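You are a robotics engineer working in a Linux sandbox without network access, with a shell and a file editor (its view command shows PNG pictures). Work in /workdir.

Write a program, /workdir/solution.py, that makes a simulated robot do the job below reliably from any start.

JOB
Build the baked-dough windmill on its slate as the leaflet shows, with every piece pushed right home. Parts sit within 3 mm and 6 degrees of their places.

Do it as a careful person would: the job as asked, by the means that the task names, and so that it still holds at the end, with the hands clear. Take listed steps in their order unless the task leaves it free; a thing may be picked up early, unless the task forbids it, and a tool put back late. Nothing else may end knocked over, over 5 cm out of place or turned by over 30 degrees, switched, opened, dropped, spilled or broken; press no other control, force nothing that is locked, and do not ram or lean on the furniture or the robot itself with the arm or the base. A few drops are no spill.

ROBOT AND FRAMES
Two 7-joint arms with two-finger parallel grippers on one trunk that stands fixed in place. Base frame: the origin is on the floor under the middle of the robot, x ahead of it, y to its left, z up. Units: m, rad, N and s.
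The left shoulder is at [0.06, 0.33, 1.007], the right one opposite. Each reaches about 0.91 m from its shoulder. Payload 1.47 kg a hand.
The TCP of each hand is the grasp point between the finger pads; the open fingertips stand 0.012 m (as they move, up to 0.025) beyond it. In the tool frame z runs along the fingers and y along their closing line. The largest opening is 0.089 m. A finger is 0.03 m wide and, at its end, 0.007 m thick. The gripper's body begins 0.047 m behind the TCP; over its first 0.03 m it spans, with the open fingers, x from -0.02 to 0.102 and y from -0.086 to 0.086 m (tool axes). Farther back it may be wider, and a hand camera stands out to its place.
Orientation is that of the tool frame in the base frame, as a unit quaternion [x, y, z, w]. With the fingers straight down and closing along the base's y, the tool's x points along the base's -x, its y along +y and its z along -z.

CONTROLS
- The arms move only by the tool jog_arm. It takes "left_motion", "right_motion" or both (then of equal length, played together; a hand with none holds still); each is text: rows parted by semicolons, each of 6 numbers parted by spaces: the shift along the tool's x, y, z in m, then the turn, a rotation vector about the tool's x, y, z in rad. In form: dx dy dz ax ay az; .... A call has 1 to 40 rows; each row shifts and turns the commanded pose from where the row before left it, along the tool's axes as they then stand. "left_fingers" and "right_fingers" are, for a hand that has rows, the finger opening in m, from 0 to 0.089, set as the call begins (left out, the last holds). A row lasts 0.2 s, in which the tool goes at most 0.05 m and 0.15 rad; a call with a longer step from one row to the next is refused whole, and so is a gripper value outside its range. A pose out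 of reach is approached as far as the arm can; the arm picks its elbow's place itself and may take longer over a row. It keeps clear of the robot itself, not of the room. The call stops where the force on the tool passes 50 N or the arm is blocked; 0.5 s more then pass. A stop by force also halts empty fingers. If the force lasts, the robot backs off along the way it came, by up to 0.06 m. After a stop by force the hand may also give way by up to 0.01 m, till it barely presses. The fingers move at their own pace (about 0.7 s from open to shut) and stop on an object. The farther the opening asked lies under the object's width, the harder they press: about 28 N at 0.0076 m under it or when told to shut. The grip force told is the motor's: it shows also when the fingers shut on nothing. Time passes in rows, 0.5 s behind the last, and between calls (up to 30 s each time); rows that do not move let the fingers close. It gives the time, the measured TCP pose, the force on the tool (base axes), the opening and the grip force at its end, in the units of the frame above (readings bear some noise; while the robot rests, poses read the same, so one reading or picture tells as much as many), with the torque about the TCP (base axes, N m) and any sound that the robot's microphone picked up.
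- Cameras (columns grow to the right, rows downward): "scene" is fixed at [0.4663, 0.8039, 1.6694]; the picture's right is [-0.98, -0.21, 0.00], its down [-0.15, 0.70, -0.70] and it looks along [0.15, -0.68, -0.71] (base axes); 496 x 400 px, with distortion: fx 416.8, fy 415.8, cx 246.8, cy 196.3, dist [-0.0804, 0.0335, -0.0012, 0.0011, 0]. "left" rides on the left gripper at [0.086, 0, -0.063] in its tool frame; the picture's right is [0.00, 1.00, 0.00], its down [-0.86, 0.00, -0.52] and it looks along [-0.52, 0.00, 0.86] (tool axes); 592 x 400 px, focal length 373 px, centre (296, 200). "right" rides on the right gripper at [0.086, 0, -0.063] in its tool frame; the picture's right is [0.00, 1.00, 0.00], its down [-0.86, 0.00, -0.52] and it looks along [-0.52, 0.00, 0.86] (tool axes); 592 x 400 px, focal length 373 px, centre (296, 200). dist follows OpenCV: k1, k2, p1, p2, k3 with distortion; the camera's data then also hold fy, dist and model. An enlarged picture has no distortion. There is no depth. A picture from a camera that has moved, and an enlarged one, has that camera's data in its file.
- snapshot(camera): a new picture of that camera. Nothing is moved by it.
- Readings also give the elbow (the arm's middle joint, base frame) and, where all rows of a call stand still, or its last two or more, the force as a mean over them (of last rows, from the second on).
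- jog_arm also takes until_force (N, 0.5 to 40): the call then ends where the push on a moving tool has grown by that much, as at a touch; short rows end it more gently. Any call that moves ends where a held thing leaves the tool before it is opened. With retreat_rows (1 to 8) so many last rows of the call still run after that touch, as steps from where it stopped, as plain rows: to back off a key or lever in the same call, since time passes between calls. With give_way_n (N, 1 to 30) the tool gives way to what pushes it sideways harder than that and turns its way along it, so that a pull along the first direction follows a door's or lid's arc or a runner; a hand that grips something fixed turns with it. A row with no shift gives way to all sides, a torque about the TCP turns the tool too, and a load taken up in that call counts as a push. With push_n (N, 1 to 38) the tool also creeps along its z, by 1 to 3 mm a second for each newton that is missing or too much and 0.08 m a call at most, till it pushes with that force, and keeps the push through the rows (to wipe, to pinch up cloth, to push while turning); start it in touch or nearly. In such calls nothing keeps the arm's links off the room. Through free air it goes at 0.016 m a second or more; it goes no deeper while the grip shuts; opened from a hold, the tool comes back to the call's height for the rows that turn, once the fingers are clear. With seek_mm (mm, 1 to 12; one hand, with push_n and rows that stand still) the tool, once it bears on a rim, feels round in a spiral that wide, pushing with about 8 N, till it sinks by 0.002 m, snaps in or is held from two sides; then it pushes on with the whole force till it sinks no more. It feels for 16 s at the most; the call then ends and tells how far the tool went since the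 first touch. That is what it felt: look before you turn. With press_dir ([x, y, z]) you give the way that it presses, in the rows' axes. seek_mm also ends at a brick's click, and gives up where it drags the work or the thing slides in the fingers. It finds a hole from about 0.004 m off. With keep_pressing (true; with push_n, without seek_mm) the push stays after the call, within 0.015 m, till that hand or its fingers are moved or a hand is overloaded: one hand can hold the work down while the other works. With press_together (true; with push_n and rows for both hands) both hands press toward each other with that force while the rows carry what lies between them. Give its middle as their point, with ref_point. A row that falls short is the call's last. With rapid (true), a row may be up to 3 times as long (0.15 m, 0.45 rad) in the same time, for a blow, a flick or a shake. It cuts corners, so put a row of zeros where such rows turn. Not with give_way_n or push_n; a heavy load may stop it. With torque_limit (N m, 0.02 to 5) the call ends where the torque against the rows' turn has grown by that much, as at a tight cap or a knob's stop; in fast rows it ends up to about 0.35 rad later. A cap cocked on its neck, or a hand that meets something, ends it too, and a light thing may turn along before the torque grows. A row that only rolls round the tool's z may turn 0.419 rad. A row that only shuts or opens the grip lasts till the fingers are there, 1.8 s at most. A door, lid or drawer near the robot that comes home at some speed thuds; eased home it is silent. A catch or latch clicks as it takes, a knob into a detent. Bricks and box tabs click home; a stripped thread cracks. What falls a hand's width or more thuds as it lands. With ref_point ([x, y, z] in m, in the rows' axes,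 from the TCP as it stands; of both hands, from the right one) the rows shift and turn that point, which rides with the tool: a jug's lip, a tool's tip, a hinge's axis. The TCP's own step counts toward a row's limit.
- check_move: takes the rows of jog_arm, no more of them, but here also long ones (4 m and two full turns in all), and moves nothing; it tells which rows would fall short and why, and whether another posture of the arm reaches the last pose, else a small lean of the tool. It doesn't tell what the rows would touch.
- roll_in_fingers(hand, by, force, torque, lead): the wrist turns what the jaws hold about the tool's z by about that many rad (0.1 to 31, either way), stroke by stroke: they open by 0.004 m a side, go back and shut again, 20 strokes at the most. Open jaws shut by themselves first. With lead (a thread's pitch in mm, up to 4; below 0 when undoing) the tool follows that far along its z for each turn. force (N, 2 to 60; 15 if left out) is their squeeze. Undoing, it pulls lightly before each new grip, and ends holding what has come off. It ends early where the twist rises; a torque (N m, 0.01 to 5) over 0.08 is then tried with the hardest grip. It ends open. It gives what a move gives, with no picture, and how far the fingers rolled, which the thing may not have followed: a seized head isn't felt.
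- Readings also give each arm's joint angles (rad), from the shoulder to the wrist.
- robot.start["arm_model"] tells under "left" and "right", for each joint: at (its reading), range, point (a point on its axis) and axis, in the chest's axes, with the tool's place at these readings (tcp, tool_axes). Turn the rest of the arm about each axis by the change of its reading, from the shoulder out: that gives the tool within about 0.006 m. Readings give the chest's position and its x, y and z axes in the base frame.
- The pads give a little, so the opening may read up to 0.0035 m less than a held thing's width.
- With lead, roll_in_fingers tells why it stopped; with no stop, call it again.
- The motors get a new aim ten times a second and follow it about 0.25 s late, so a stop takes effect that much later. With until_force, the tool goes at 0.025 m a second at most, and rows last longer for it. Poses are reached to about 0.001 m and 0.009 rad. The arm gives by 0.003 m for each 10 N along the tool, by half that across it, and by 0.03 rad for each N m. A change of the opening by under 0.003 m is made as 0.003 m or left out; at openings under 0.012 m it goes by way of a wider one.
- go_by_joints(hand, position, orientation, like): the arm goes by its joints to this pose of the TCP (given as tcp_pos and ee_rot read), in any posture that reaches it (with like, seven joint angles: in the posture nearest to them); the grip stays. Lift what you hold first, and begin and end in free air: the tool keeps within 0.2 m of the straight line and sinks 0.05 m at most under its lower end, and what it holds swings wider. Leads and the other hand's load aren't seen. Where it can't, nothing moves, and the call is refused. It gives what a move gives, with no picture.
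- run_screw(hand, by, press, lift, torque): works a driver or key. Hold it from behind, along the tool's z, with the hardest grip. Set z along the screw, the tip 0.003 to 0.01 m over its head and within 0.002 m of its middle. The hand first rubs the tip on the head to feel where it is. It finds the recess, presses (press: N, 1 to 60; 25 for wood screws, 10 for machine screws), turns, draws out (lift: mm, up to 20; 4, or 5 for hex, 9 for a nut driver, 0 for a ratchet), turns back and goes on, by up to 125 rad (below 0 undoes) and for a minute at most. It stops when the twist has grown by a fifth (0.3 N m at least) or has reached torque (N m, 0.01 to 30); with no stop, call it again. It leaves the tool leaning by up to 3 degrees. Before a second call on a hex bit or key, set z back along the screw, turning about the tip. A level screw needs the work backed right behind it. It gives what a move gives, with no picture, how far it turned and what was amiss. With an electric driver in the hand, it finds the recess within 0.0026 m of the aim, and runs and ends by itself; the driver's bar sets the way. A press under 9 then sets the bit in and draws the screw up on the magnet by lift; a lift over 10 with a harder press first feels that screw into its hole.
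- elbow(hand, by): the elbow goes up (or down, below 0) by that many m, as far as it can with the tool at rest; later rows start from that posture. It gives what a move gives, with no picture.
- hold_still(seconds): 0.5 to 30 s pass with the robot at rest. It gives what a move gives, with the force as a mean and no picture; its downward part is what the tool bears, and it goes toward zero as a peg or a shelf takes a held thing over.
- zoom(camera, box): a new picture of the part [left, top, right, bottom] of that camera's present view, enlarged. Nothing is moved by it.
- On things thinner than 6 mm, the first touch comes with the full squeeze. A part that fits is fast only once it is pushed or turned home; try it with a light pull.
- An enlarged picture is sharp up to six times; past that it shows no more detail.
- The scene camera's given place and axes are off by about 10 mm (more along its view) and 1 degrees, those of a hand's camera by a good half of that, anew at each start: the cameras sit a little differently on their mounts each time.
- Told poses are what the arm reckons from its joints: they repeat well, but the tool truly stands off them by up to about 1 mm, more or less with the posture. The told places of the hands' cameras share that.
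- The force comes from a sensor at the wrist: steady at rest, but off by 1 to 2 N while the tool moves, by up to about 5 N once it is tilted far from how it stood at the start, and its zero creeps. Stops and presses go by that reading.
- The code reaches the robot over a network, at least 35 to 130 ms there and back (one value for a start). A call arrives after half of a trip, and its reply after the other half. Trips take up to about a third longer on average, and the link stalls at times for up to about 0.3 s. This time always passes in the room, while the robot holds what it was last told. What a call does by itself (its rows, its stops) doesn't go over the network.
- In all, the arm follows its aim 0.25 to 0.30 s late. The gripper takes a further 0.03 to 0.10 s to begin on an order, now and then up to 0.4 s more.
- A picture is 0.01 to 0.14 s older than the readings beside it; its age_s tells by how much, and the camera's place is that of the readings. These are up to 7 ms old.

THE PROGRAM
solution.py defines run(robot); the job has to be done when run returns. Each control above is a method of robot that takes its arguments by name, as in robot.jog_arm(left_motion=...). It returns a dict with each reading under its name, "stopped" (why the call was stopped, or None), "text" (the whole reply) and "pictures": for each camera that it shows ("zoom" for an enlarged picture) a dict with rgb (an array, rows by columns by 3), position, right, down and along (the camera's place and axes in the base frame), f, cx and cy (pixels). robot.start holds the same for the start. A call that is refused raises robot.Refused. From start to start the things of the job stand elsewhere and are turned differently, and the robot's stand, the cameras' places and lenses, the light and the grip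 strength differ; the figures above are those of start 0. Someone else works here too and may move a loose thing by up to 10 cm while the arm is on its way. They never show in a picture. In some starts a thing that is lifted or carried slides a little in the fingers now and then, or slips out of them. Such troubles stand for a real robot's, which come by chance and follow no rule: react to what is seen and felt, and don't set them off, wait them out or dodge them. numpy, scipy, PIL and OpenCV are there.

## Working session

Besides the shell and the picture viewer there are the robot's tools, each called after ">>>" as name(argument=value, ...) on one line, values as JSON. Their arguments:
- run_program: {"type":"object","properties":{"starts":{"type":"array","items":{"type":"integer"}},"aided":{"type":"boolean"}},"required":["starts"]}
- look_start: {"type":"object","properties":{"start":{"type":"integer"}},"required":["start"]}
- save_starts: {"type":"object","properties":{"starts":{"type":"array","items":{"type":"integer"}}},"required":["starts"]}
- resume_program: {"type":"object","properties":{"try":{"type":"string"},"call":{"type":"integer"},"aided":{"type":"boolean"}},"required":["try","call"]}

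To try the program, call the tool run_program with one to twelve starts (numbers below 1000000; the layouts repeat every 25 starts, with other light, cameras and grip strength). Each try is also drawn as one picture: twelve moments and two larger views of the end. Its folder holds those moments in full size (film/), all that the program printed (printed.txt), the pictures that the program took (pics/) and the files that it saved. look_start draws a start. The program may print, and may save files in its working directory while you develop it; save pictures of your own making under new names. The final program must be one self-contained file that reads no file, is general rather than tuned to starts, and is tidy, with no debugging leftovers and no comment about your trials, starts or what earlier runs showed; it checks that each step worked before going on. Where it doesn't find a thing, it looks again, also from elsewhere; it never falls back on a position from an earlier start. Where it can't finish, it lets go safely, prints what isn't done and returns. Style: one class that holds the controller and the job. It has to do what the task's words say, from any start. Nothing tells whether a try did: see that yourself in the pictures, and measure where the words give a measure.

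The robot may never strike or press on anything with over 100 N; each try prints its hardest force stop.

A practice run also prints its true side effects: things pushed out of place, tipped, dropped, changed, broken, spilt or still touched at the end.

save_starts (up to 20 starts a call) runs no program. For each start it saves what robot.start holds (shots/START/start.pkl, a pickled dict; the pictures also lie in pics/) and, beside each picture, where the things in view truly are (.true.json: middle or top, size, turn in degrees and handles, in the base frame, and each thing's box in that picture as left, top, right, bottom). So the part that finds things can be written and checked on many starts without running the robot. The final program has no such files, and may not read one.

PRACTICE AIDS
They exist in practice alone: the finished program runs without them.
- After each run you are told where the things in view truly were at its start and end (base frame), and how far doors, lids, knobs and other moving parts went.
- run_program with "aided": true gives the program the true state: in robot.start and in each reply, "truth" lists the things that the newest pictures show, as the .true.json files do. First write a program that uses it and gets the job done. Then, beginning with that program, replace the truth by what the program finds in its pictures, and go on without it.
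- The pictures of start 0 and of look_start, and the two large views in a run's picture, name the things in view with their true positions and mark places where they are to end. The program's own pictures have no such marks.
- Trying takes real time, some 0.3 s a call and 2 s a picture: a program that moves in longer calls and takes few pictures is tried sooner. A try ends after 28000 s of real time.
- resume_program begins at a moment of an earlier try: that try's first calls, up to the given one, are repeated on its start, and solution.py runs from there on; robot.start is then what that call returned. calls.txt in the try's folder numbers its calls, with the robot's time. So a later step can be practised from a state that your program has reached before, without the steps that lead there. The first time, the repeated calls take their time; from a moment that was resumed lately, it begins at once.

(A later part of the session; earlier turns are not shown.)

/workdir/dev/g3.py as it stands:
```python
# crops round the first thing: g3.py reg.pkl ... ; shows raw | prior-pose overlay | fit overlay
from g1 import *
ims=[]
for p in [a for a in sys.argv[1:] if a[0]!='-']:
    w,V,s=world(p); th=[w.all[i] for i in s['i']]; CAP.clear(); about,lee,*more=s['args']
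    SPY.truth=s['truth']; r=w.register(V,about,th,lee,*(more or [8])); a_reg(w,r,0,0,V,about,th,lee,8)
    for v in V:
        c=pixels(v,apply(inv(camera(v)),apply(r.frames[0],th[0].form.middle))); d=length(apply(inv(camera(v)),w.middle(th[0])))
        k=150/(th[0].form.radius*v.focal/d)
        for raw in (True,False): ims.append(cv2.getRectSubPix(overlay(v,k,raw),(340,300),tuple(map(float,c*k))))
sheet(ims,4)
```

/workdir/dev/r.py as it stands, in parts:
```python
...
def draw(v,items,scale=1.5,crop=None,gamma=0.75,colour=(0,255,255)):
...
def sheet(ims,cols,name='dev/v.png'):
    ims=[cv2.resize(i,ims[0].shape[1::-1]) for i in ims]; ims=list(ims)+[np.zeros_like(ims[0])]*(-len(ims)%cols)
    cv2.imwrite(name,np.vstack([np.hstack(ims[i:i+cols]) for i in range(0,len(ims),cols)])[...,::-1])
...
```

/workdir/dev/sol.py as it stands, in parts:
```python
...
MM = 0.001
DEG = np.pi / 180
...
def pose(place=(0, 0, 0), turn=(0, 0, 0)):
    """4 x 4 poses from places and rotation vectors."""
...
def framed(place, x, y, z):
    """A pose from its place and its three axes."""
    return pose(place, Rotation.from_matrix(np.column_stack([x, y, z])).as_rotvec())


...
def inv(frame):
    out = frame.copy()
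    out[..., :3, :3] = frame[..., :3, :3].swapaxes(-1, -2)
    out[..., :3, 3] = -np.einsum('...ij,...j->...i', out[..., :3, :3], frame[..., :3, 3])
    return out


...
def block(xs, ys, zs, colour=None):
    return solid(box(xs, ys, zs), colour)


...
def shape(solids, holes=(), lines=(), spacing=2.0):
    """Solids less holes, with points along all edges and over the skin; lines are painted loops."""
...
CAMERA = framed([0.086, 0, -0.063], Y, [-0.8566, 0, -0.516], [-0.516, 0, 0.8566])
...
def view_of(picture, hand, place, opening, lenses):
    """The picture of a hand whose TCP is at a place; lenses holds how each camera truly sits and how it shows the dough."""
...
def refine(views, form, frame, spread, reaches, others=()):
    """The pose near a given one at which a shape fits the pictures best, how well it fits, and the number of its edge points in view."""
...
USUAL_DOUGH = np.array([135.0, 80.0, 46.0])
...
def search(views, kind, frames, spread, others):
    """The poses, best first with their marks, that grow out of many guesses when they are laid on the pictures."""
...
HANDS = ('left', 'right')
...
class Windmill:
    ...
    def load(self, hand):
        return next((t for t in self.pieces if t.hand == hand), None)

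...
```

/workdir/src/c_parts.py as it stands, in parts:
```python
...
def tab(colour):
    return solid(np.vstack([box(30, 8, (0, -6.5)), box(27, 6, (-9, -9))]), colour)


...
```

View /workdir/dev/v.png

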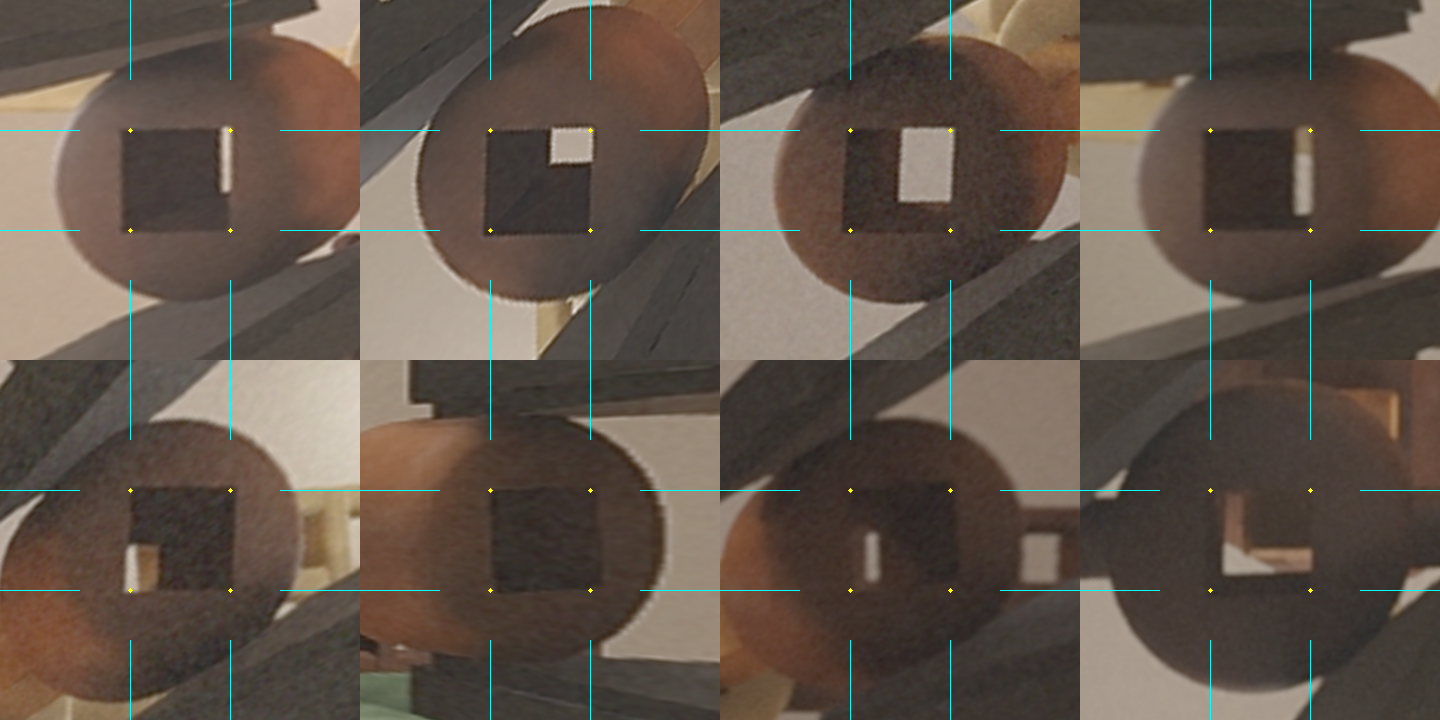

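```bash
cd /workdir && for s in 102 115 108 109 104 112 117; do echo "--- $s"; awk '/MOUNT doorstep/,/MOUNT wheat/' runs/023_start$s/log.txt | grep -v "free\|STOP" | cut -c1-215 | head -16 ; done
```

```text
--- 102
 181   470s  ==== MOUNT doorstep real 872
 181   470s   route doorstep right final 5.14 w 36 z src [0.42, 0.16, -0.89] dst [0.87, -0.0, -0.5] [0.3s]
 185   492s    spot doorstep 0.66 moved [1.1 3.1] err [ 1.   0.8 -0.5] y110.6/111 t90.0/90 [0.0s]
 190   501s   picked None o 0.0346 F 8.3 [0.3s]
 193   519s    watch ['right', 'left'] [ 0.  -1.  -0.3] [0.4s]
 195   519s     reg2/8 mill 0.56 [-0.2 -0.2 -1. ][ 0.  -0.7  0. ] | doorstep 0.59 [-0.6 -0.1 -0.2][ 0.  -0.5 -0.3] err [0.3 0.  0. ] y-89.8/-90 t0.8/0
 195   519s     reg2/28 mill 0.56 [-0.2 -0.2 -1.1][ 0.  -0.7  0. ] | doorstep 0.58 [-0.5 -0.1 -0.2][ 0.  -0.4 -0.3] err [0.4 0.  0.1] y-89.8/-90 t0.8/0
 195   519s     reg2/8 mill 0.51 [-0.7 -0.4 -0.4][-0.  -0.4  0.2] | doorstep 0.78 [-0.3  0.1  0.3][-0.   0.1  0.1] err [-0.1 -2.1 11.8] y-90.1/-90 t17.6/0
 195   519s     reg2/28 mill 0.51 [-0.7 -0.4 -0.4][ 0.  -0.4  0.2] | doorstep 0.75 [-0.8  0.   0.8][-0.   0.2  0. ] err [ 0.  -2.1 11.1] y-90.1/-90 t17.6/0
 195   519s     reg2/8 mill 0.54 [-0.5 -0.3 -0.3][-0.1 -0.4  0.1] | doorstep 0.56 [-5.5 -0.1  5.7][-0.1  0.   0.1] err [ 0.9 -0.1  1.4] y-90.2/-90 t8.9/0
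 195   519s     reg2/28 mill 0.54 [-0.5 -0.3 -0.3][-0.1 -0.4  0.1] | doorstep 0.56 [-5.5 -0.1  5.7][-0.1  0.   0.1] err [ 0.9 -0.1  1.4] y-90.2/-90 t8.9/0
 195   519s    short [ 2.1 -0.7 41.3] [17.6  0.2 -0.1] [5.1 7.8] home [584.6  19.6 774. ] [1.6s]
 198   522s     reg2/t mill 0.34 [-0.2 -0.6  0.3][-0.  -0.4  0.2] | doorstep 0.74 [-0.4  0.1  0.3][-0.   0.2  0. ] err [ 2.9 -1.9 10.9] y-90.1/-90 t0.3/17
 198   522s     reg2/8 mill 0.37 [-0.8 -0.9  2.8][-0.   0.4  0.4] | doorstep 0.59 [-4.2 -0.2  3.4][ 0.  -0.6 -0.2] err [ 2.5 -1.3  3.6] y-90.1/-90 t0.4/17
 198   522s     reg2/28 mill 0.37 [-0.5 -0.8  2.9][-0.1  0.4  0.3] | doorstep 0.54 [-4.4 -0.3  3.6][ 0.  -0.6 -0.2] err [ 2.2 -1.4  3.1] y-90.0/-90 t0.3/17
 198   522s     reg2/8 mill 0.35 [0.7 0.1 1.4][-0.2  0.3 -0.5] | doorstep 0.44 [ 2.  -1.1 -1.9][-0.   0.2 -0.3] err [ 2.6 -4.  20.5] y-89.1/-90 t6.1/17
--- 115
 178   434s  ==== MOUNT doorstep real 770
 178   434s   route doorstep left REST 0.9 w 36 z src [0.05, -0.45, -0.89] dst [-0.22, 0.13, -0.97] [2.1s]
 184   461s    spot doorstep 0.73 moved [2.8 5. ] err [ 0.  -0.8 -0.7] y-169.2/-169 t46.3/43 [0.0s]
 189   470s   picked None o 0.0343 F 7.7 [0.4s]
 192   482s    let go doorstep [-0.1, 0.1, 0.2] by force [457.8  30.6 763.9]
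 194   485s   route doorstep right final 1.75 w 36 z src [-0.0, 0.0, -1.0] dst [-0.0, 0.0, -1.0] [0.1s]
 198   499s    spot doorstep 0.48 moved [0.4 0.4] err [-0.2  0.3  0.2] y-120.3/-120 t0.2/0 [0.0s]
 203   508s   picked None o 0.0343 F 7.9 [0.2s]
 205   520s    watch ['right', 'left'] [ 0.  -1.  -0.3] [0.5s]
 207   520s     reg2/8 mill 0.60 [-0.2  0.1 -0. ][-0.1  0.1  0.2] | doorstep 0.37 [-1.7 -0.7 -8.6][-0.1 -0.  -0. ] err [-2.5  0.5  8.9] y-90.3/-90 t0.3/0
 207   520s     reg2/28 mill 0.60 [-0.4  0.  -0.1][-0.1  0.1  0.3] | doorstep 0.45 [  2.5  -1.  -11.8][-0.  -0.2  0.3] err [ 1.8  0.9 12.1] y-90.7/-90 t0.5/0
 207   520s     reg2/8 mill 0.61 [-0.2  0.1 -0. ][-0.1  0.1  0.2] | doorstep 0.49 [ 4.5 -0.3 -4. ][-0.1 -0.1 -0.4] err [ 8.1 -1.1  7.9] y-90.5/-90 t15.7/0
 207   520s     reg2/28 mill 0.61 [-0.3  0.1 -0.1][-0.1  0.1  0.3] | doorstep 0.33 [ 8.   0.1 -7.3][-0.1  0.  -0.1] err [11.6 -1.5 11.2] y-90.8/-90 t15.8/0
 207   520s     reg2/8 mill 0.61 [-0.2  0.1 -0. ][-0.1  0.2  0.2] | doorstep 0.28 [-5.2  0.5 -1.7][ 0.   0.4 -0.1] err [ 9.9 -1.4 17.3] y-89.6/-90 t13.5/0
 207   520s     reg2/28 mill 0.60 [-0.2  0.1 -0. ][-0.1  0.2  0.2] | doorstep 0.30 [-5.6  0.9 -3.1][ 0.   0.3 -0.2] err [ 9.5 -1.9 18.8] y-89.4/-90 t13.4/0
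 207   520s    short [-0.9  2.7 37.9] [-0.4  0.2 -0.6] [6.  4.5] home [631.7 -80.6 762.1] [1.6s]
--- 108
 168   423s  ==== MOUNT doorstep real 743
 168   423s   route doorstep left REST 1.47 w 36 z src [-0.26, 0.0, -0.96] dst [-0.22, 0.13, -0.97] [2.4s]
 171   439s    spot doorstep 0.53 moved [1.1 0.5] err [-1.2 -0.5  0.1] y-89.9/-90 t0.1/0 [0.0s]
 176   448s   picked None o 0.0343 F 7.8 [0.2s]
 179   457s    let go doorstep [0.6, -0.3, -0.1] by force [409.5 -16.9 762.7]
 181   461s   route doorstep left final 1.97 w 36 z src [-0.0, 0.0, -1.0] dst [-0.0, 0.0, -1.0] [0.2s]
 183   462s    spot doorstep 0.54 moved [0.5 0.3] err [-0.1 -0.3  0. ] y-120.3/-120 t0.1/0 [0.0s]
 188   472s   picked None o 0.0343 F 8.0 [0.1s]
 190   483s    watch ['left', 'right'] [-0.1  0.9 -0.5] [0.5s]
 192   483s     reg2/8 mill 0.63 [-0.4 -0.4 -0.4][-0.1  0.3  0. ] | doorstep 0.52 [-0.2  0.7 -1.2][ 0.1  0.3 -0. ] err [ 0.5 -0.6  1. ] y-89.9/-90 t0.5/0
 192   483s     reg2/28 mill 0.63 [-0.4 -0.4 -0.4][-0.1  0.3  0. ] | doorstep 0.52 [-0.2  0.7 -1.2][ 0.1  0.3 -0. ] err [ 0.5 -0.6  1. ] y-89.9/-90 t0.5/0
 192   483s     reg2/8 mill 0.64 [-0.2 -0.3 -0.4][-0.   0.4 -0. ] | doorstep 0.68 [-0.1  0.1  0.5][ 0.  -0.3  0.2] err [-0.7  3.2 -1.2] y-89.3/-90 t6.1/0
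 192   483s     reg2/28 mill 0.64 [-0.2 -0.4 -0.4][-0.   0.4  0. ] | doorstep 0.66 [-0.1  0.   0.6][ 0.1 -0.4  0.2] err [-0.7  3.3 -1.2] y-89.3/-90 t6.1/0
 192   483s     reg2/8 mill 0.64 [-0.2 -0.3 -0.4][-0.   0.4 -0. ] | doorstep 0.61 [-1.5  0.   3.5][-0.   0.4  0.1] err [ 1.5 -1.8  0.6] y-90.7/-90 t11.5/0
 192   483s     reg2/28 mill 0.64 [-0.2 -0.3 -0.4][-0.   0.4 -0. ] | doorstep 0.58 [-2.   0.3  4.1][-0.1  0.2 -0. ] err [ 1.1 -2.  -0. ] y-90.7/-90 t11.3/0
 192   483s    short [-4.2 -1.5 26.9] [ 6.1 -0.7  0.9] [6.4 6.8] home [534.7  71.2 774.1] [1.3s]
--- 109
 184   461s  ==== MOUNT doorstep real 798
 184   461s   route doorstep left final 5.57 w 36 z src [0.06, 0.39, -0.92] dst [0.87, -0.0, -0.5] [0.4s]
 188   480s    spot doorstep 0.55 moved [1.1 0.7] err [-0.   1.5  0.5] y-137.6/-136 t74.8/74 [0.0s]
 193   489s   picked None o 0.0348 F 7.0 [0.3s]
 195   504s    watch ['left', 'right'] [-0.   0.9 -0.4] [0.4s]
 197   504s     reg2/8 mill 0.61 [ 0.2  0.6 -0.2][-0.1 -0.1 -0.1] | doorstep 0.59 [-0.1 -0.3  0. ][ 0.2  0.2 -0.9] err [0.2 0.2 0.1] y-89.3/-89 t0.7/2
 197   504s     reg2/28 mill 0.61 [ 0.2  0.6 -0.2][-0.1 -0.1 -0.1] | doorstep 0.59 [-0.1 -0.3  0. ][ 0.2  0.2 -0.9] err [0.2 0.2 0.1] y-89.3/-89 t0.7/2
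 197   504s     reg2/8 mill 0.60 [0.  0.5 0.1][-0.1 -0.  -0. ] | doorstep 0.55 [-4.6 -0.1  7. ][-0.   0.7  0.1] err [0.6 2.1 4.6] y-89.1/-89 t14.8/2
 197   504s     reg2/28 mill 0.64 [-0.   0.5  0.3][-0.1 -0.  -0. ] | doorstep 0.63 [-8.5  0.3 10.7][-0.   0.2  0.3] err [ 1.9  1.7 -0.9] y-89.1/-89 t14.3/2
 197   504s     reg2/8 mill 0.66 [ 0.4  0.6 -0.1][-0.2 -0.1 -0.1] | doorstep 0.64 [-1.1  0.4  2.6][ 0.3 -0.5 -1.1] err [ 1.5 -0.8  2.9] y-89.4/-89 t19.2/2
 197   504s     reg2/28 mill 0.66 [0.3 0.6 0. ][-0.2 -0.  -0.1] | doorstep 0.61 [-2.9  0.5  4.4][ 0.4 -0.5 -1.1] err [ 2.2 -0.9  0.3] y-89.4/-89 t19.3/2
 197   504s    short [-0.2  2.3 31. ] [19.2 -0.3  0.7] [6.6 6.4] home [584.5  70.9 776.6] [1.5s]
 200   507s     reg2/t mill 0.39 [0.2 0.4 0.4][-0.2 -0.1 -0.1] | doorstep 0.60 [-0.9  0.4  2.3][ 0.4 -0.5 -1.2] err [ 1.9 -0.9  1.2] y-89.9/-89 t0.1/18
 200   507s     reg2/8 mill 0.37 [-2.   0.2  1.5][ 0.1 -0.3  0.5] | doorstep 0.64 [ 6.2 -0.2 -4.6][ 0.3  0.2 -1. ] err [ 5.2  0.  10.1] y-90.6/-89 t0.5/18
 200   507s     reg2/28 mill 0.38 [-2.2  0.2  2.2][ 0.  -0.1  0.6] | doorstep 0.57 [ 5.2 -0.  -4. ][ 0.2 -0.4 -0.8] err [ 5.  -0.2  8.2] y-91.0/-89 t0.2/18
 200   507s     reg2/8 mill 0.38 [-2.   0.2  2. ][-0.  -0.1  0.5] | doorstep 0.65 [ 0.6  0.1 -0.8][-0.  -0.5  0.1] err [ 4.3 -2.7  7. ] y-90.1/-89 t1.9/18
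--- 104
 221   581s  ==== MOUNT doorstep real 1052
 221   581s   route doorstep left REST 1.66 w 36 z src [0.25, 0.05, -0.97] dst [0.0, 0.5, -0.87] [2.3s]
 224   600s    spot doorstep 0.68 moved [0.8 1.1] err [-0.6  0.3 -0.6] y-78.5/-79 t45.9/43 [0.0s]
 229   609s   picked None o 0.0343 F 9.4 [0.3s]
 232   621s    let go doorstep [0.9, -0.1, 0.3] by force [549.2 171.4 764.1]
 234   625s   route doorstep left final 3.03 w 36 z src [-0.0, -0.26, -0.97] dst [0.26, -0.0, -0.97] [0.1s]
 236   629s    spot doorstep 0.58 moved [0.7 0.4] err [-0.1  0.2  0.1] y179.7/180 t0.1/0 [0.0s]
 241   638s   picked None o 0.0343 F 7.8 [0.1s]
 243   652s    watch ['left', 'right'] [ 0.1  1.  -0.3] [0.4s]
 245   652s     reg2/8 mill 0.60 [-0.1  0.2 -0.3][-0.  0. -0.] | doorstep 0.59 [ 0.5 -0.  -0.5][ 0.   0.1 -0.2] err [ 0.1 -0.8 -0.4] y-90.1/-90 t0.3/1
 245   652s     reg2/28 mill 0.60 [-0.1  0.2 -0.3][-0.  0. -0.] | doorstep 0.59 [ 0.5 -0.  -0.5][ 0.   0.1 -0.2] err [ 0.1 -0.8 -0.4] y-90.1/-90 t0.3/1
 245   652s     reg2/8 mill 0.60 [-0.1  0.2 -0.3][-0.  0.  0.] | doorstep 0.67 [-0.2 -0.   0.3][ 0.1  0.1 -0. ] err [-0.4  0.1 -1. ] y-89.5/-90 t5.2/1
 245   652s     reg2/28 mill 0.59 [-0.1  0.2 -0.3][-0.  0.  0.] | doorstep 0.67 [-0.2 -0.   0.3][ 0.1  0.1 -0. ] err [-0.4  0.1 -1. ] y-89.5/-90 t5.2/1
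 245   652s     reg2/8 mill 0.59 [-0.   0.2 -0.3][-0.  0. -0.] | doorstep 0.60 [-3.   0.   3.3][ 0.  -0.3 -0.1] err [ 0.2  1.1 -0.3] y-92.0/-90 t7.4/1
 245   652s     reg2/28 mill 0.60 [-0.   0.2 -0.3][-0.  0. -0.] | doorstep 0.59 [-3.  -0.   3.3][ 0.  -0.3 -0.1] err [ 0.2  1.1 -0.3] y-92.0/-90 t7.4/1
 245   652s    short [-0.1 -0.3 26. ] [ 5.1 -0.5  0.6] [6.  6.7] home [734.9  69.9 774. ] [1.5s]
--- 112
 209   518s  ==== MOUNT doorstep real 966
 209   518s   route doorstep left REST 0.73 w 36 z src [0.03, -0.01, -1.0] dst [-0.0, 0.0, -1.0] [2.3s]
 214   542s    spot doorstep 0.57 moved [0.5 1.8] err [ 0.1 -0.4  0.2] y-100.9/-101 t0.0/0 [0.0s]
 219   551s   picked None o 0.0339 F 9.4 [0.4s]
 222   559s    let go doorstep [-0.4, 0.1, 0.2] by force [550.2  51.8 763.8]
 224   562s   route doorstep right final 3.09 w 36 z src [0.22, -0.13, -0.97] dst [0.26, -0.0, -0.97] [0.1s]
 227   575s    spot doorstep 0.61 moved [0.4 0. ] err [-0.2 -0.3  0.1] y-120.0/-120 t0.0/0 [0.0s]
 232   585s   picked None o 0.0339 F 9.5 [0.2s]
 234   595s    watch ['right', 'left'] [ 0.  -1.  -0.3] [0.4s]
 236   595s     reg2/8 mill 0.65 [-0.2 -0.1 -0.3][-0.1  0.2 -0. ] | doorstep 0.58 [ 0.5 -0.1 -0.2][-0.  0. -0.] err [-0.3 -0.7  0.1] y-90.2/-90 t0.3/0
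 236   595s     reg2/28 mill 0.65 [-0.2 -0.1 -0.3][-0.1  0.2 -0. ] | doorstep 0.58 [ 0.5 -0.1 -0.2][-0.  0. -0.] err [-0.3 -0.7  0.1] y-90.2/-90 t0.3/0
 236   595s     reg2/8 mill 0.65 [-0.2 -0.1 -0.4][-0.1  0.2  0. ] | doorstep 0.65 [-0.3  0.3  0.3][ 0.  -0.2  0.2] err [-0.9 -1.  -0.5] y-89.5/-90 t6.7/0
 236   595s     reg2/28 mill 0.65 [-0.2 -0.1 -0.4][-0.1  0.2  0. ] | doorstep 0.65 [-0.3  0.3  0.3][ 0.  -0.2  0.2] err [-0.9 -1.  -0.5] y-89.5/-90 t6.7/0
 236   595s     reg2/8 mill 0.65 [-0.1 -0.1 -0.3][-0.1  0.2 -0. ] | doorstep 0.47 [-0.9  0.4  1.6][-0.1 -0.  -0.2] err [ 5.1 -3.3  4.1] y-88.0/-90 t26.8/0
 236   595s     reg2/28 mill 0.65 [-0.2 -0.1 -0.4][-0.1  0.2 -0. ] | doorstep 0.48 [-0.5  0.3  0.7][-0.   0.1 -0.4] err [ 5.3 -3.2  5.1] y-87.9/-90 t26.9/0
 236   595s    short [ 0.7 -0.3 27.9] [ 0.3 -0.1 -0.2] [6.5 5.8] home [734.4 -29.9 773.4] [1.6s]
--- 117
 287   766s  ==== MOUNT doorstep real 1304
 287   766s   route doorstep left REST 1.23 w 36 z src [-0.01, -0.03, -1.0] dst [-0.0, 0.48, -0.88] [3.2s]
 292   787s    spot doorstep 0.43 moved [0.9 1.7] err [-2.1  0.6 -4.1] y-90.2/89 t74.1/90 [0.0s]
 297   797s   picked None o 0.0343 F 10.4 [0.2s]
 300   808s    let go doorstep [0.5, -0.3, 1.0] by force [499.9  -0.4 758.9]
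 302   811s   route doorstep right REST 0.99 w 36 z src [0.0, -0.28, -0.96] dst [0.25, -0.43, -0.87] [1.8s]
 305   829s    !! spot the doorstep does not show where it was
 305   829s   !! pick the doorstep does not show where it was
 305   829s   seek doorstep
 312   849s    hunt doorstep 0.23 [499.    0.7 763.1] err [-1.6 -0.6  1.2] y-0.2/0 t0.1/90 [0.3s]
 312   849s    hunt doorstep 0.51 [498.8   2.2 760.6] err [-1.7  0.9 -1.2] y-0.3/0 t89.4/90 [0.3s]
 312   849s    hunt doorstep 0.5 [498.9   2.2 760.7] err [-1.7  0.9 -1.1] y-0.9/0 t88.9/90 [0.3s]
 312   849s   route doorstep left REST 3.63 w 36 z src [-0.01, -0.86, -0.51] dst [0.25, 0.43, -0.87] [2.4s]
 316   867s    spot doorstep 0.55 moved [1. 1.] err [-1.3  1.2 -0.3] y-0.1/0 t90.1/90 [0.0s]
 321   876s   picked None o 0.0339 F 10.0 [0.3s]
 324   887s    let go doorstep [0.6, -0.5, 1.6] by force [499.8  -0.8 763.7]
```

```bash
cd /workdir && python dev/g3.py runs/023_start102/s0195_reg.pkl runs/023_start115/s0207_reg.pkl runs/023_start108/s0192_reg.pkl runs/023_start109/s0197_reg.pkl | cut -c1-200
```

```text
reg2/8 mill 0.56 [-0.2 -0.2 -1. ][ 0.  -0.7  0. ] | doorstep 0.59 [-0.6 -0.1 -0.2][ 0.  -0.5 -0.3] err [0.3 0.  0. ] y-89.8/-90 t0.8/0
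reg2/8 mill 0.60 [-0.2  0.1 -0. ][-0.1  0.1  0.2] | doorstep 0.37 [-1.7 -0.7 -8.6][-0.1 -0.  -0. ] err [-2.5  0.5  8.9] y-90.3/-90 t0.3/0
reg2/8 mill 0.63 [-0.4 -0.4 -0.4][-0.1  0.3  0. ] | doorstep 0.52 [-0.2  0.7 -1.2][ 0.1  0.3 -0. ] err [ 0.5 -0.6  1. ] y-89.9/-90 t0.5/0
reg2/8 mill 0.61 [ 0.2  0.6 -0.2][-0.1 -0.1 -0.1] | doorstep 0.59 [-0.1 -0.3  0. ][ 0.2  0.2 -0.9] err [0.2 0.2 0.1] y-89.3/-89 t0.7/2
```

View /workdir/dev/v.png

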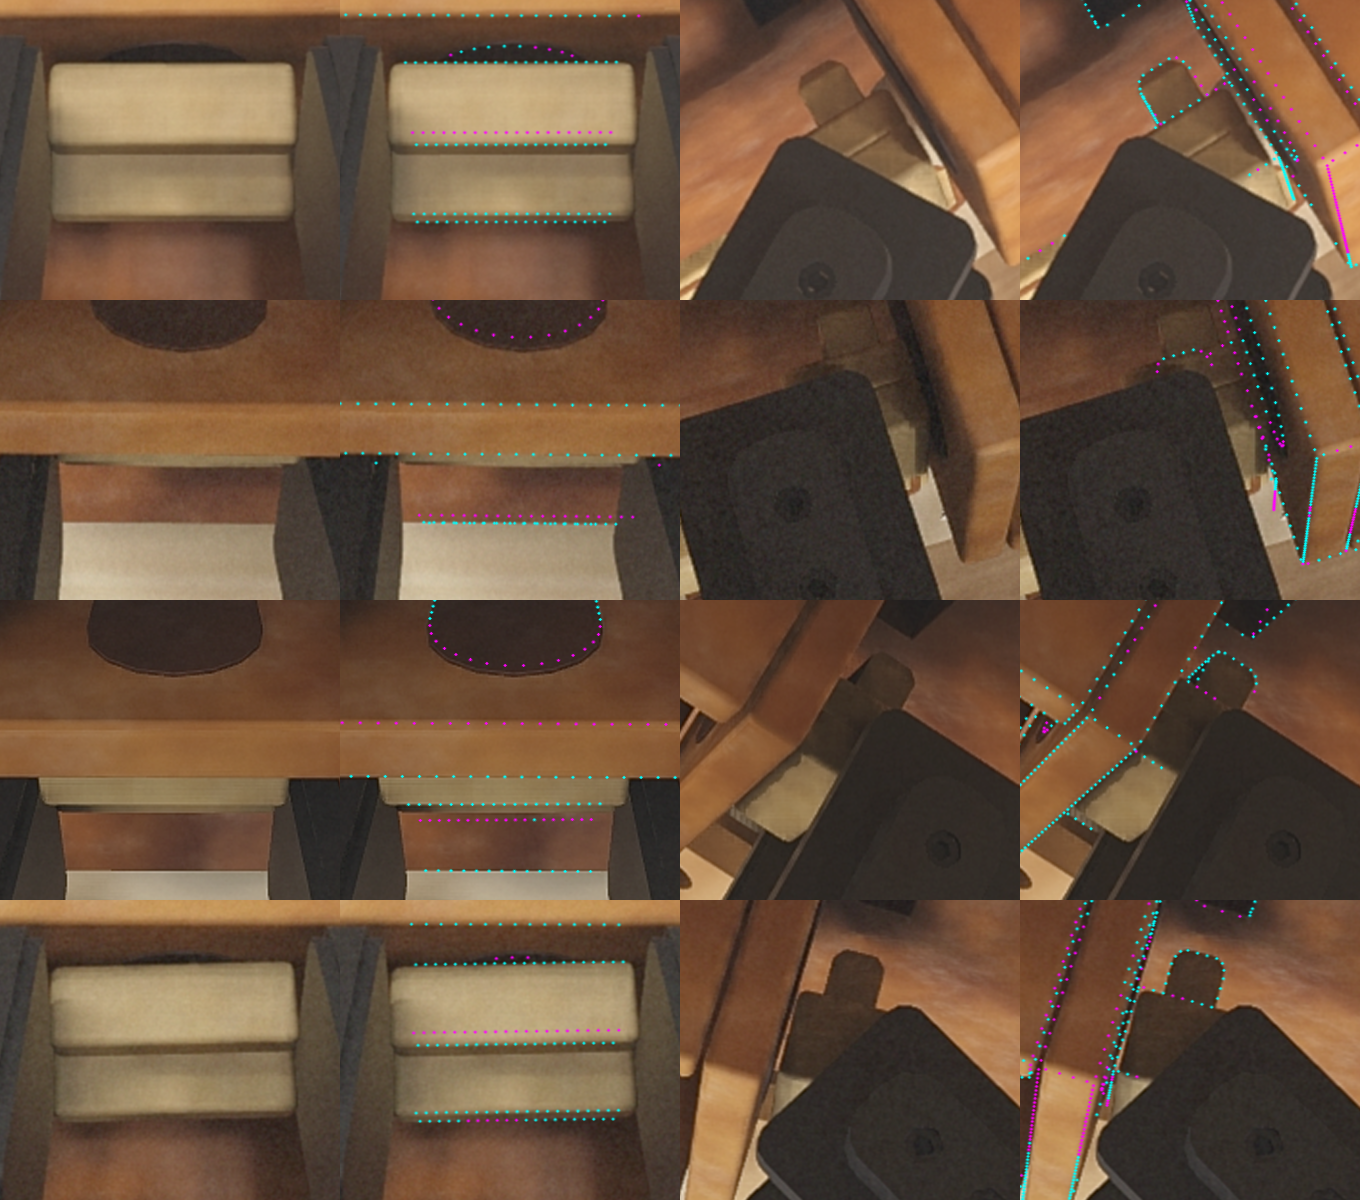

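```bash
cd /workdir && ls runs/016_start1/*.pkl | head -40; cat dev/rest.py | head -50; ls runs/023_start117/*hunt.pkl runs/023_start*/*hunt.pkl | sort -u | head -30
```

```text
runs/016_start1/axle_0.pkl
runs/016_start1/axle_1.pkl
runs/016_start1/axle_2.pkl
runs/016_start1/axle_3.pkl
runs/016_start1/base_0.pkl
runs/016_start1/base_1.pkl
runs/016_start1/base_2.pkl
runs/016_start1/base_3.pkl
runs/016_start1/cap_0.pkl
runs/016_start1/cap_1.pkl
runs/016_start1/cap_2.pkl
runs/016_start1/cap_3.pkl
runs/016_start1/deck_0.pkl
runs/016_start1/deck_1.pkl
runs/016_start1/deck_2.pkl
runs/016_start1/deck_3.pkl
runs/016_start1/door_0.pkl
runs/016_start1/door_2.pkl
runs/016_start1/door_3.pkl
runs/016_start1/dsail_0.pkl
runs/016_start1/dsail_1.pkl
runs/016_start1/dsail_2.pkl
runs/016_start1/dsail_3.pkl
runs/016_start1/fence_0.pkl
runs/016_start1/fence_2.pkl
runs/016_start1/fence_3.pkl
runs/016_start1/finial_0.pkl
runs/016_start1/finial_1.pkl
runs/016_start1/finial_2.pkl
runs/016_start1/finial_3.pkl
runs/016_start1/large_0.pkl
runs/016_start1/large_2.pkl
runs/016_start1/large_3.pkl
runs/016_start1/lsail_0.pkl
runs/016_start1/lsail_1.pkl
runs/016_start1/lsail_2.pkl
runs/016_start1/lsail_3.pkl
runs/016_start1/medium_0.pkl
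runs/016_start1/medium_2.pkl
runs/016_start1/medium_3.pkl
from u import *
M=MO[1]
def yaw(x,y,z,a): return pose([x,y,z],[0,0,a*DEG])
T={'door':('door wall',yaw(.422,.365,.766,-90)),'two':('two-window wall',yaw(.474,.365,.766,-90)),'one':('one-window wall',yaw(.578,.365,.766,-90)),'fence':('picket fence',yaw(.474,.255,.766,-90)),
'sack':('flour sack',yaw(.479,.139,.752,0)),'step':('doorstep',yaw(.39,.436,.761,-173)),'sheaf':('wheat sheaf',yaw(.578,.228,.756,0)),'finial':('finial',yaw(.578,.284,.756,0)),'cap':('hub cap',yaw(.4125,.167,.752,30)),
'dsail':('dark sail',yaw(.6725,.3095,.752,-90)),'rack':('rack',yaw(.5,.31,.766,-90)),'base':('base',yaw(.61,.02,.774,-90)),'deck':('gallery deck',yaw(.55,-.2,.761,-90)),'large':('large storey',yaw(.542,-.336,.752,89)),
'medium':('medium storey',yaw(.425,-.345,.752,-120)),'small':('small storey',yaw(.425,-.252,.752,-90)),'roof':('roof',yaw(.443,-.129,.752,-177)),'axle':('axle',yaw(.41,-.023,.758,10)@spin(Y,90)@at_mm(0,0,-6)),'lsail':('light sail',yaw(.675,-.265,.752,-90))}
def vs(name): return [load(f,M) for k in range(4) for f in [f'runs/016_start1/{name}_{k}.pkl'] if os.path.exists(f)]
def fit(name,f,P=None):
    V=vs(name); P=T[name][1] if P is None else P
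    if name in('cap','axle','lsail','dsail'):
        P=max((refine(V[:1],f,shifted(spin(Z,0)@nudged(P,P[:3,3],np.array([0,0,0,0,0,a*DEG])),[dx*MM,dy*MM,0]),[2*MM,2*MM,.5*MM,.005,.005,.05],(12,8,6,4,2)) for a in {'cap':range(0,90,15),'axle':(-10,-5,0,5,10)}.get(name,(0,)) for dx in(-3,0,3) for dy in (-3,0,3)),key=lambda r:r[1])[0]
    out=[]
    P=refine(V,f,P,[2*MM,2*MM,1*MM,.005,.005,.03],(20,14,10,8))[0]
    for v in V:
        R=P
        for re in ((14,10,8,6),(6,4,3,2)):
            about=apply(R,f.middle); S=[sighting(v,f,R,v.screens)]; back=inv(camera(v)); ax=camera(v)[:3,:3]
            pl=lambda c:[back@nudged(R,about,np.r_[ax@c[:3],c[3:]])]
            x,_=adjust(S,pl,np.array([1*MM,1*MM,.02*MM,.003,.003,.01]),re); a=agreement(S,pl(x))[0]; R=camera(v)@pl(x)[0]
        out.append((v,R,a))
    print(name,P[:3,3].round(4),[round(a,2) for v,R,a in out])
    return out
if __name__=='__main__':
    K=kit(); ims=[]
    for a in sys.argv[1:]:
        n,ks=a.split(':'); f=K[T[n][0]].form; o=fit(n,f)
        ims+=[cv2.resize(draw(v,[(f,R,v.screens)],2),(592,400),interpolation=cv2.INTER_AREA) for k in ks for v,R,_ in [o[int(k)]]]
    sheet(ims,3)
runs/023_start102/s0320_hunt.pkl
runs/023_start104/s0159_hunt.pkl
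runs/023_start104/s0166_hunt.pkl
runs/023_start104/s0173_hunt.pkl
runs/023_start109/s0259_hunt.pkl
runs/023_start117/s0053_hunt.pkl
runs/023_start117/s0060_hunt.pkl
runs/023_start117/s0067_hunt.pkl
runs/023_start117/s0312_hunt.pkl
runs/023_start117/s0536_hunt.pkl
```

```bash
cd /workdir && cat > dev/u2.py <<'E'
import pickle,glob,cv2,numpy as np
ims=[]
for f in sorted(glob.glob('runs/016_start1/step_*.pkl'))+sorted(glob.glob('runs/012_start1/step_*.pkl'))[:4]:
    d=pickle.load(open(f,'rb')); 
    p=d if 'rgb' in d else d.get('pic') or next(v for v in d.values() if isinstance(v,dict) and 'rgb' in v)
    ims.append(cv2.resize((255*(p['rgb']/255.)**.75).astype(np.uint8),(444,300),interpolation=cv2.INTER_AREA)); print(f,p['f'])
ims+=[ims[0]*0]*(-len(ims)%3)
cv2.imwrite('dev/v.png',np.vstack([np.hstack(ims[i:i+3]) for i in range(0,len(ims),3)])[...,::-1])
E
python dev/u2.py
```

```text
runs/016_start1/step_0.pkl 2187.9
runs/016_start1/step_2.pkl 2187.9
runs/016_start1/step_3.pkl 2187.9
runs/012_start1/step_0.pkl 2133.0
runs/012_start1/step_1.pkl 2145.4
runs/012_start1/step_2.pkl 2102.9
runs/012_start1/step_own.pkl 373.3
```

View /workdir/dev/v.png

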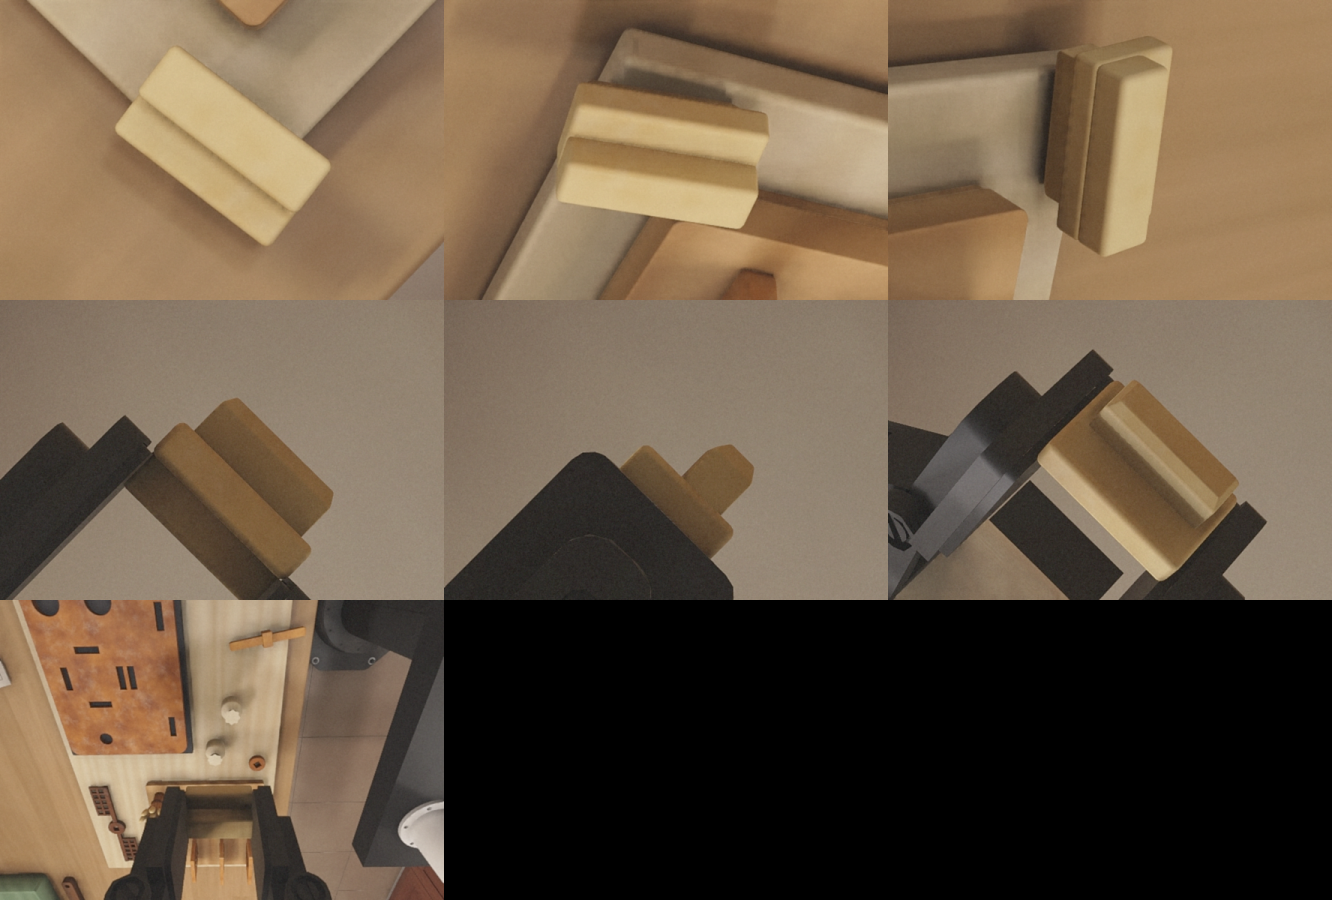

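```bash
cd /workdir && cat > dev/u3.py <<'E'
from r import *
MO=pickle.load(open('dev/mounts.pkl','rb'))[1]
L={h:SimpleNamespace(mount=MO[h],dough=USUAL_DOUGH) for h in HANDS}
V=[]
for k in (0,2,3):
    d=pickle.load(open(f'runs/016_start1/step_{k}.pkl','rb')); p=d if 'rgb' in d else d.get('pic'); h=d.get('hand','left')
    v=view_of(p,h,(framed(p['position'],p['right'],p['down'],p['along'])@inv(CAMERA))[:3,3],.089,L); v.rgb=p['rgb']; V.append(v)
def mk(p):
    w,f0,f1,b,z1,z2=p
    return shape([block(w,(f0,b),(0.3,z1),'gold'),block(w,(f1,b),(z1,z2),'gold'),tab('gold')],spacing=1)
P=pose([.39,.436,.761],[0,0,-173*DEG])
p=np.array([35.5,-11.6,-3.6,7.6,6.6,13.4]); f=mk(p)
P=refine(V,f,P,[2*MM,2*MM,1*MM,.005,.005,.03],(30,20,14,10,8))[0]
Rs=[refine([v],f,P,[MM,MM,.3*MM,.003,.003,.01],(14,10,8,6,4,3))[0] for v in V]
def score(p,re=(6,4,3,2)):
    f=mk(p); o=[refine([v],f,R,[.5*MM,.5*MM,.2*MM,.003,.003,.01],re) for v,R in zip(V,Rs)]; return np.mean([x[1] for x in o]),o
for it in range(2):
  for i in range(6):
    c=[p[i]+d for d in (-1.2,-.8,-.4,0,.4,.8,1.2)]; s=[score(np.where(np.arange(6)==i,x,p))[0] for x in c]; p[i]=c[int(np.argmax(s))]; print(i,p.round(1),np.round(s,2))
f=mk(p); o=score(p)[1]
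sheet([draw(v,[(f,x[0],[])],1.2) for v,x in zip(V,o)],2)
E
python dev/u3.py
```

```text
0 [ 35.5 -11.6  -3.6   7.6   6.6  13.4] [0.4 0.4 0.4 0.5 0.4 0.4 0.4]
1 [ 35.5 -11.2  -3.6   7.6   6.6  13.4] [0.4 0.4 0.4 0.5 0.5 0.5 0.4]
2 [ 35.5 -11.2  -3.2   7.6   6.6  13.4] [0.3 0.3 0.4 0.5 0.5 0.3 0.3]
3 [ 35.5 -11.2  -3.2   8.4   6.6  13.4] [0.4 0.4 0.5 0.5 0.5 0.5 0.4]
4 [ 35.5 -11.2  -3.2   8.4   6.6  13.4] [0.4 0.4 0.5 0.5 0.4 0.4 0.4]
5 [ 35.5 -11.2  -3.2   8.4   6.6  13.4] [0.4 0.4 0.4 0.5 0.5 0.4 0.4]
0 [ 35.5 -11.2  -3.2   8.4   6.6  13.4] [0.5 0.5 0.5 0.5 0.4 0.4 0.4]
1 [ 35.5 -11.2  -3.2   8.4   6.6  13.4] [0.3 0.4 0.4 0.5 0.4 0.4 0.4]
2 [ 35.5 -11.2  -3.2   8.4   6.6  13.4] [0.4 0.4 0.4 0.5 0.4 0.4 0.3]
3 [ 35.5 -11.2  -3.2   8.4   6.6  13.4] [0.5 0.5 0.5 0.5 0.4 0.4 0.4]
4 [ 35.5 -11.2  -3.2   8.4   6.6  13.4] [0.4 0.4 0.5 0.5 0.4 0.4 0.4]
5 [ 35.5 -11.2  -3.2   8.4   6.6  13.4] [0.4 0.4 0.4 0.5 0.5 0.4 0.4]
```

View /workdir/dev/v.png

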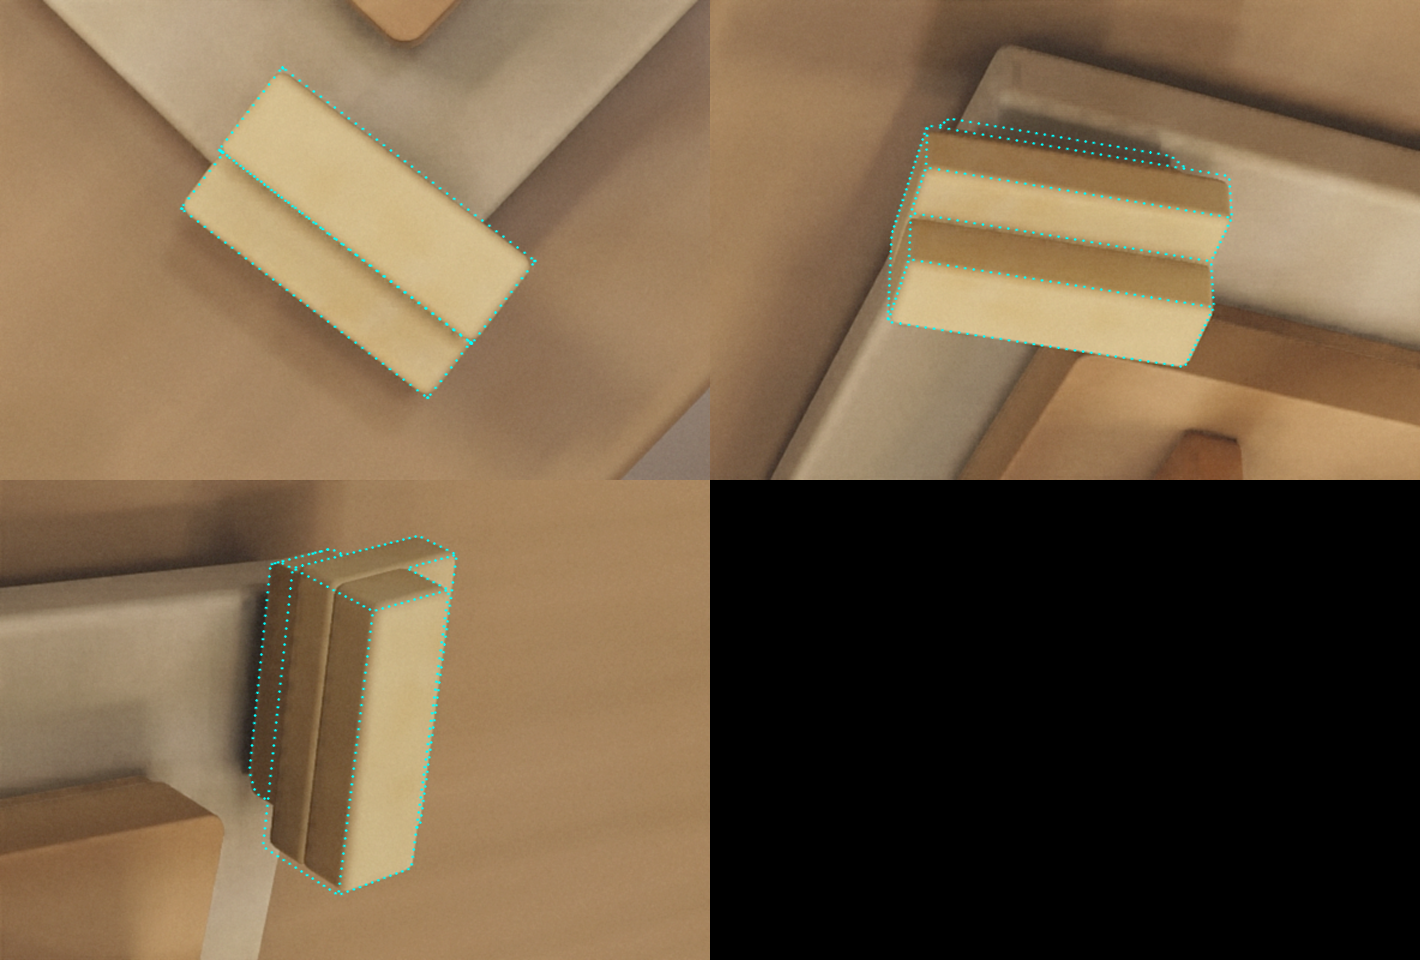

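```bash
cd /workdir && cat > dev/u4.py <<'E'
import re,glob,sys,numpy as np
from itertools import groupby
N=r'\[([^\]]*)\]'
for f in sorted(glob.glob(sys.argv[1]+'_start*/log.txt')):
    L=[l for l in open(f) if ' reg' in l[:24] or ' short ' in l[:24]]
    for n,g in groupby(L,key=lambda l:l.split()[0]):
        g=list(g)
        if ' short ' not in g[-1]: continue
        rows=[]
        for l in g[:-1]:
            m=re.search(r'reg\d/(\S+) mill (\S+) .*?\| ([a-z\- ]+) (\d\.\d\d) '+N+N+r'(?: err '+N+r' y(\S+) t(\S+))?',l)
            if m.group(1)!='t': rows.append((m.group(3),float(m.group(2)),float(m.group(4)),m.group(5),m.group(6),m.group(7),m.group(9)))
        if len(rows)<2: continue
        held=max(rows[:2],key=lambda r:r[1]+r[2]); sl=max(rows[2:],key=lambda r:r[1]+r[2]) if rows[2:] else None
        big=np.abs(np.array(held[3].split(),float)).max()>2.5
        if (sl and sl[1]+sl[2]>held[1]+held[2]+.03 or big or held[2]<.42) and not (held[0] in('doorstep','hub cap') and int(n)>0 and '-a' not in sys.argv):
            print(f[14:17],n,held[0][:9],'H',held[1],held[2],held[3],'|',held[4],'| err',held[5],held[6],'  S',*((sl[1],sl[2],'err',sl[5],sl[6]) if sl else ()))
E
python dev/u4.py runs/023 | cut -c1-190; python dev/u4.py runs/022 | cut -c1-190 | head -40
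```

```text
104 187 flour sac H 0.58 0.79 0.7 0.2 3.4 | 0.1 0.2 0.  | err  1.9 -0.8  0.3 0.3/0   S 0.67 0.67 err  0.6 -0.1  0.8 5.1/0
104 190 flour sac H 0.6 0.73 1.7 1.3 2.9 | -0.   0.3 -0.2 | err  2.6 -1.2 -0.6 0.4/0   S 0.65 0.63 err  0.6 -0.2  0.2 5.6/0
104 558 light sai H 0.59 0.4  0.5 -0.  -1.1 | -0.1 -0.1 -0.  | err None None   S 0.59 0.35 err None None
112 152 one-windo H 0.67 0.72 4.5 0.1 3.3 | -0.2  0.1 -0.3 | err  0.3 -0.2 -0.  0.4/0   S 0.67 0.34 err -1.6  0.2  0.2 10.6/0
115 83 door wall H 0.71 0.65 -0.3 -0.2 -1.2 |  0.1 -0.1  0.1 | err -0.3 -0.5  0.8 0.5/0   S 0.71 0.68 err -1.2 -0.7  0.7 0.6/0Traceback (most recent call last):
  File "/workdir/dev/u4.py", line 12, in <module>
    if m.group(1)!='t': rows.append((m.group(3),float(m.group(2)),float(m.group(4)),m.group(5),m.group(6),m.group(7),m.group(9)))
       ^^^^^^^
AttributeError: 'NoneType' object has no attribute 'group'
```

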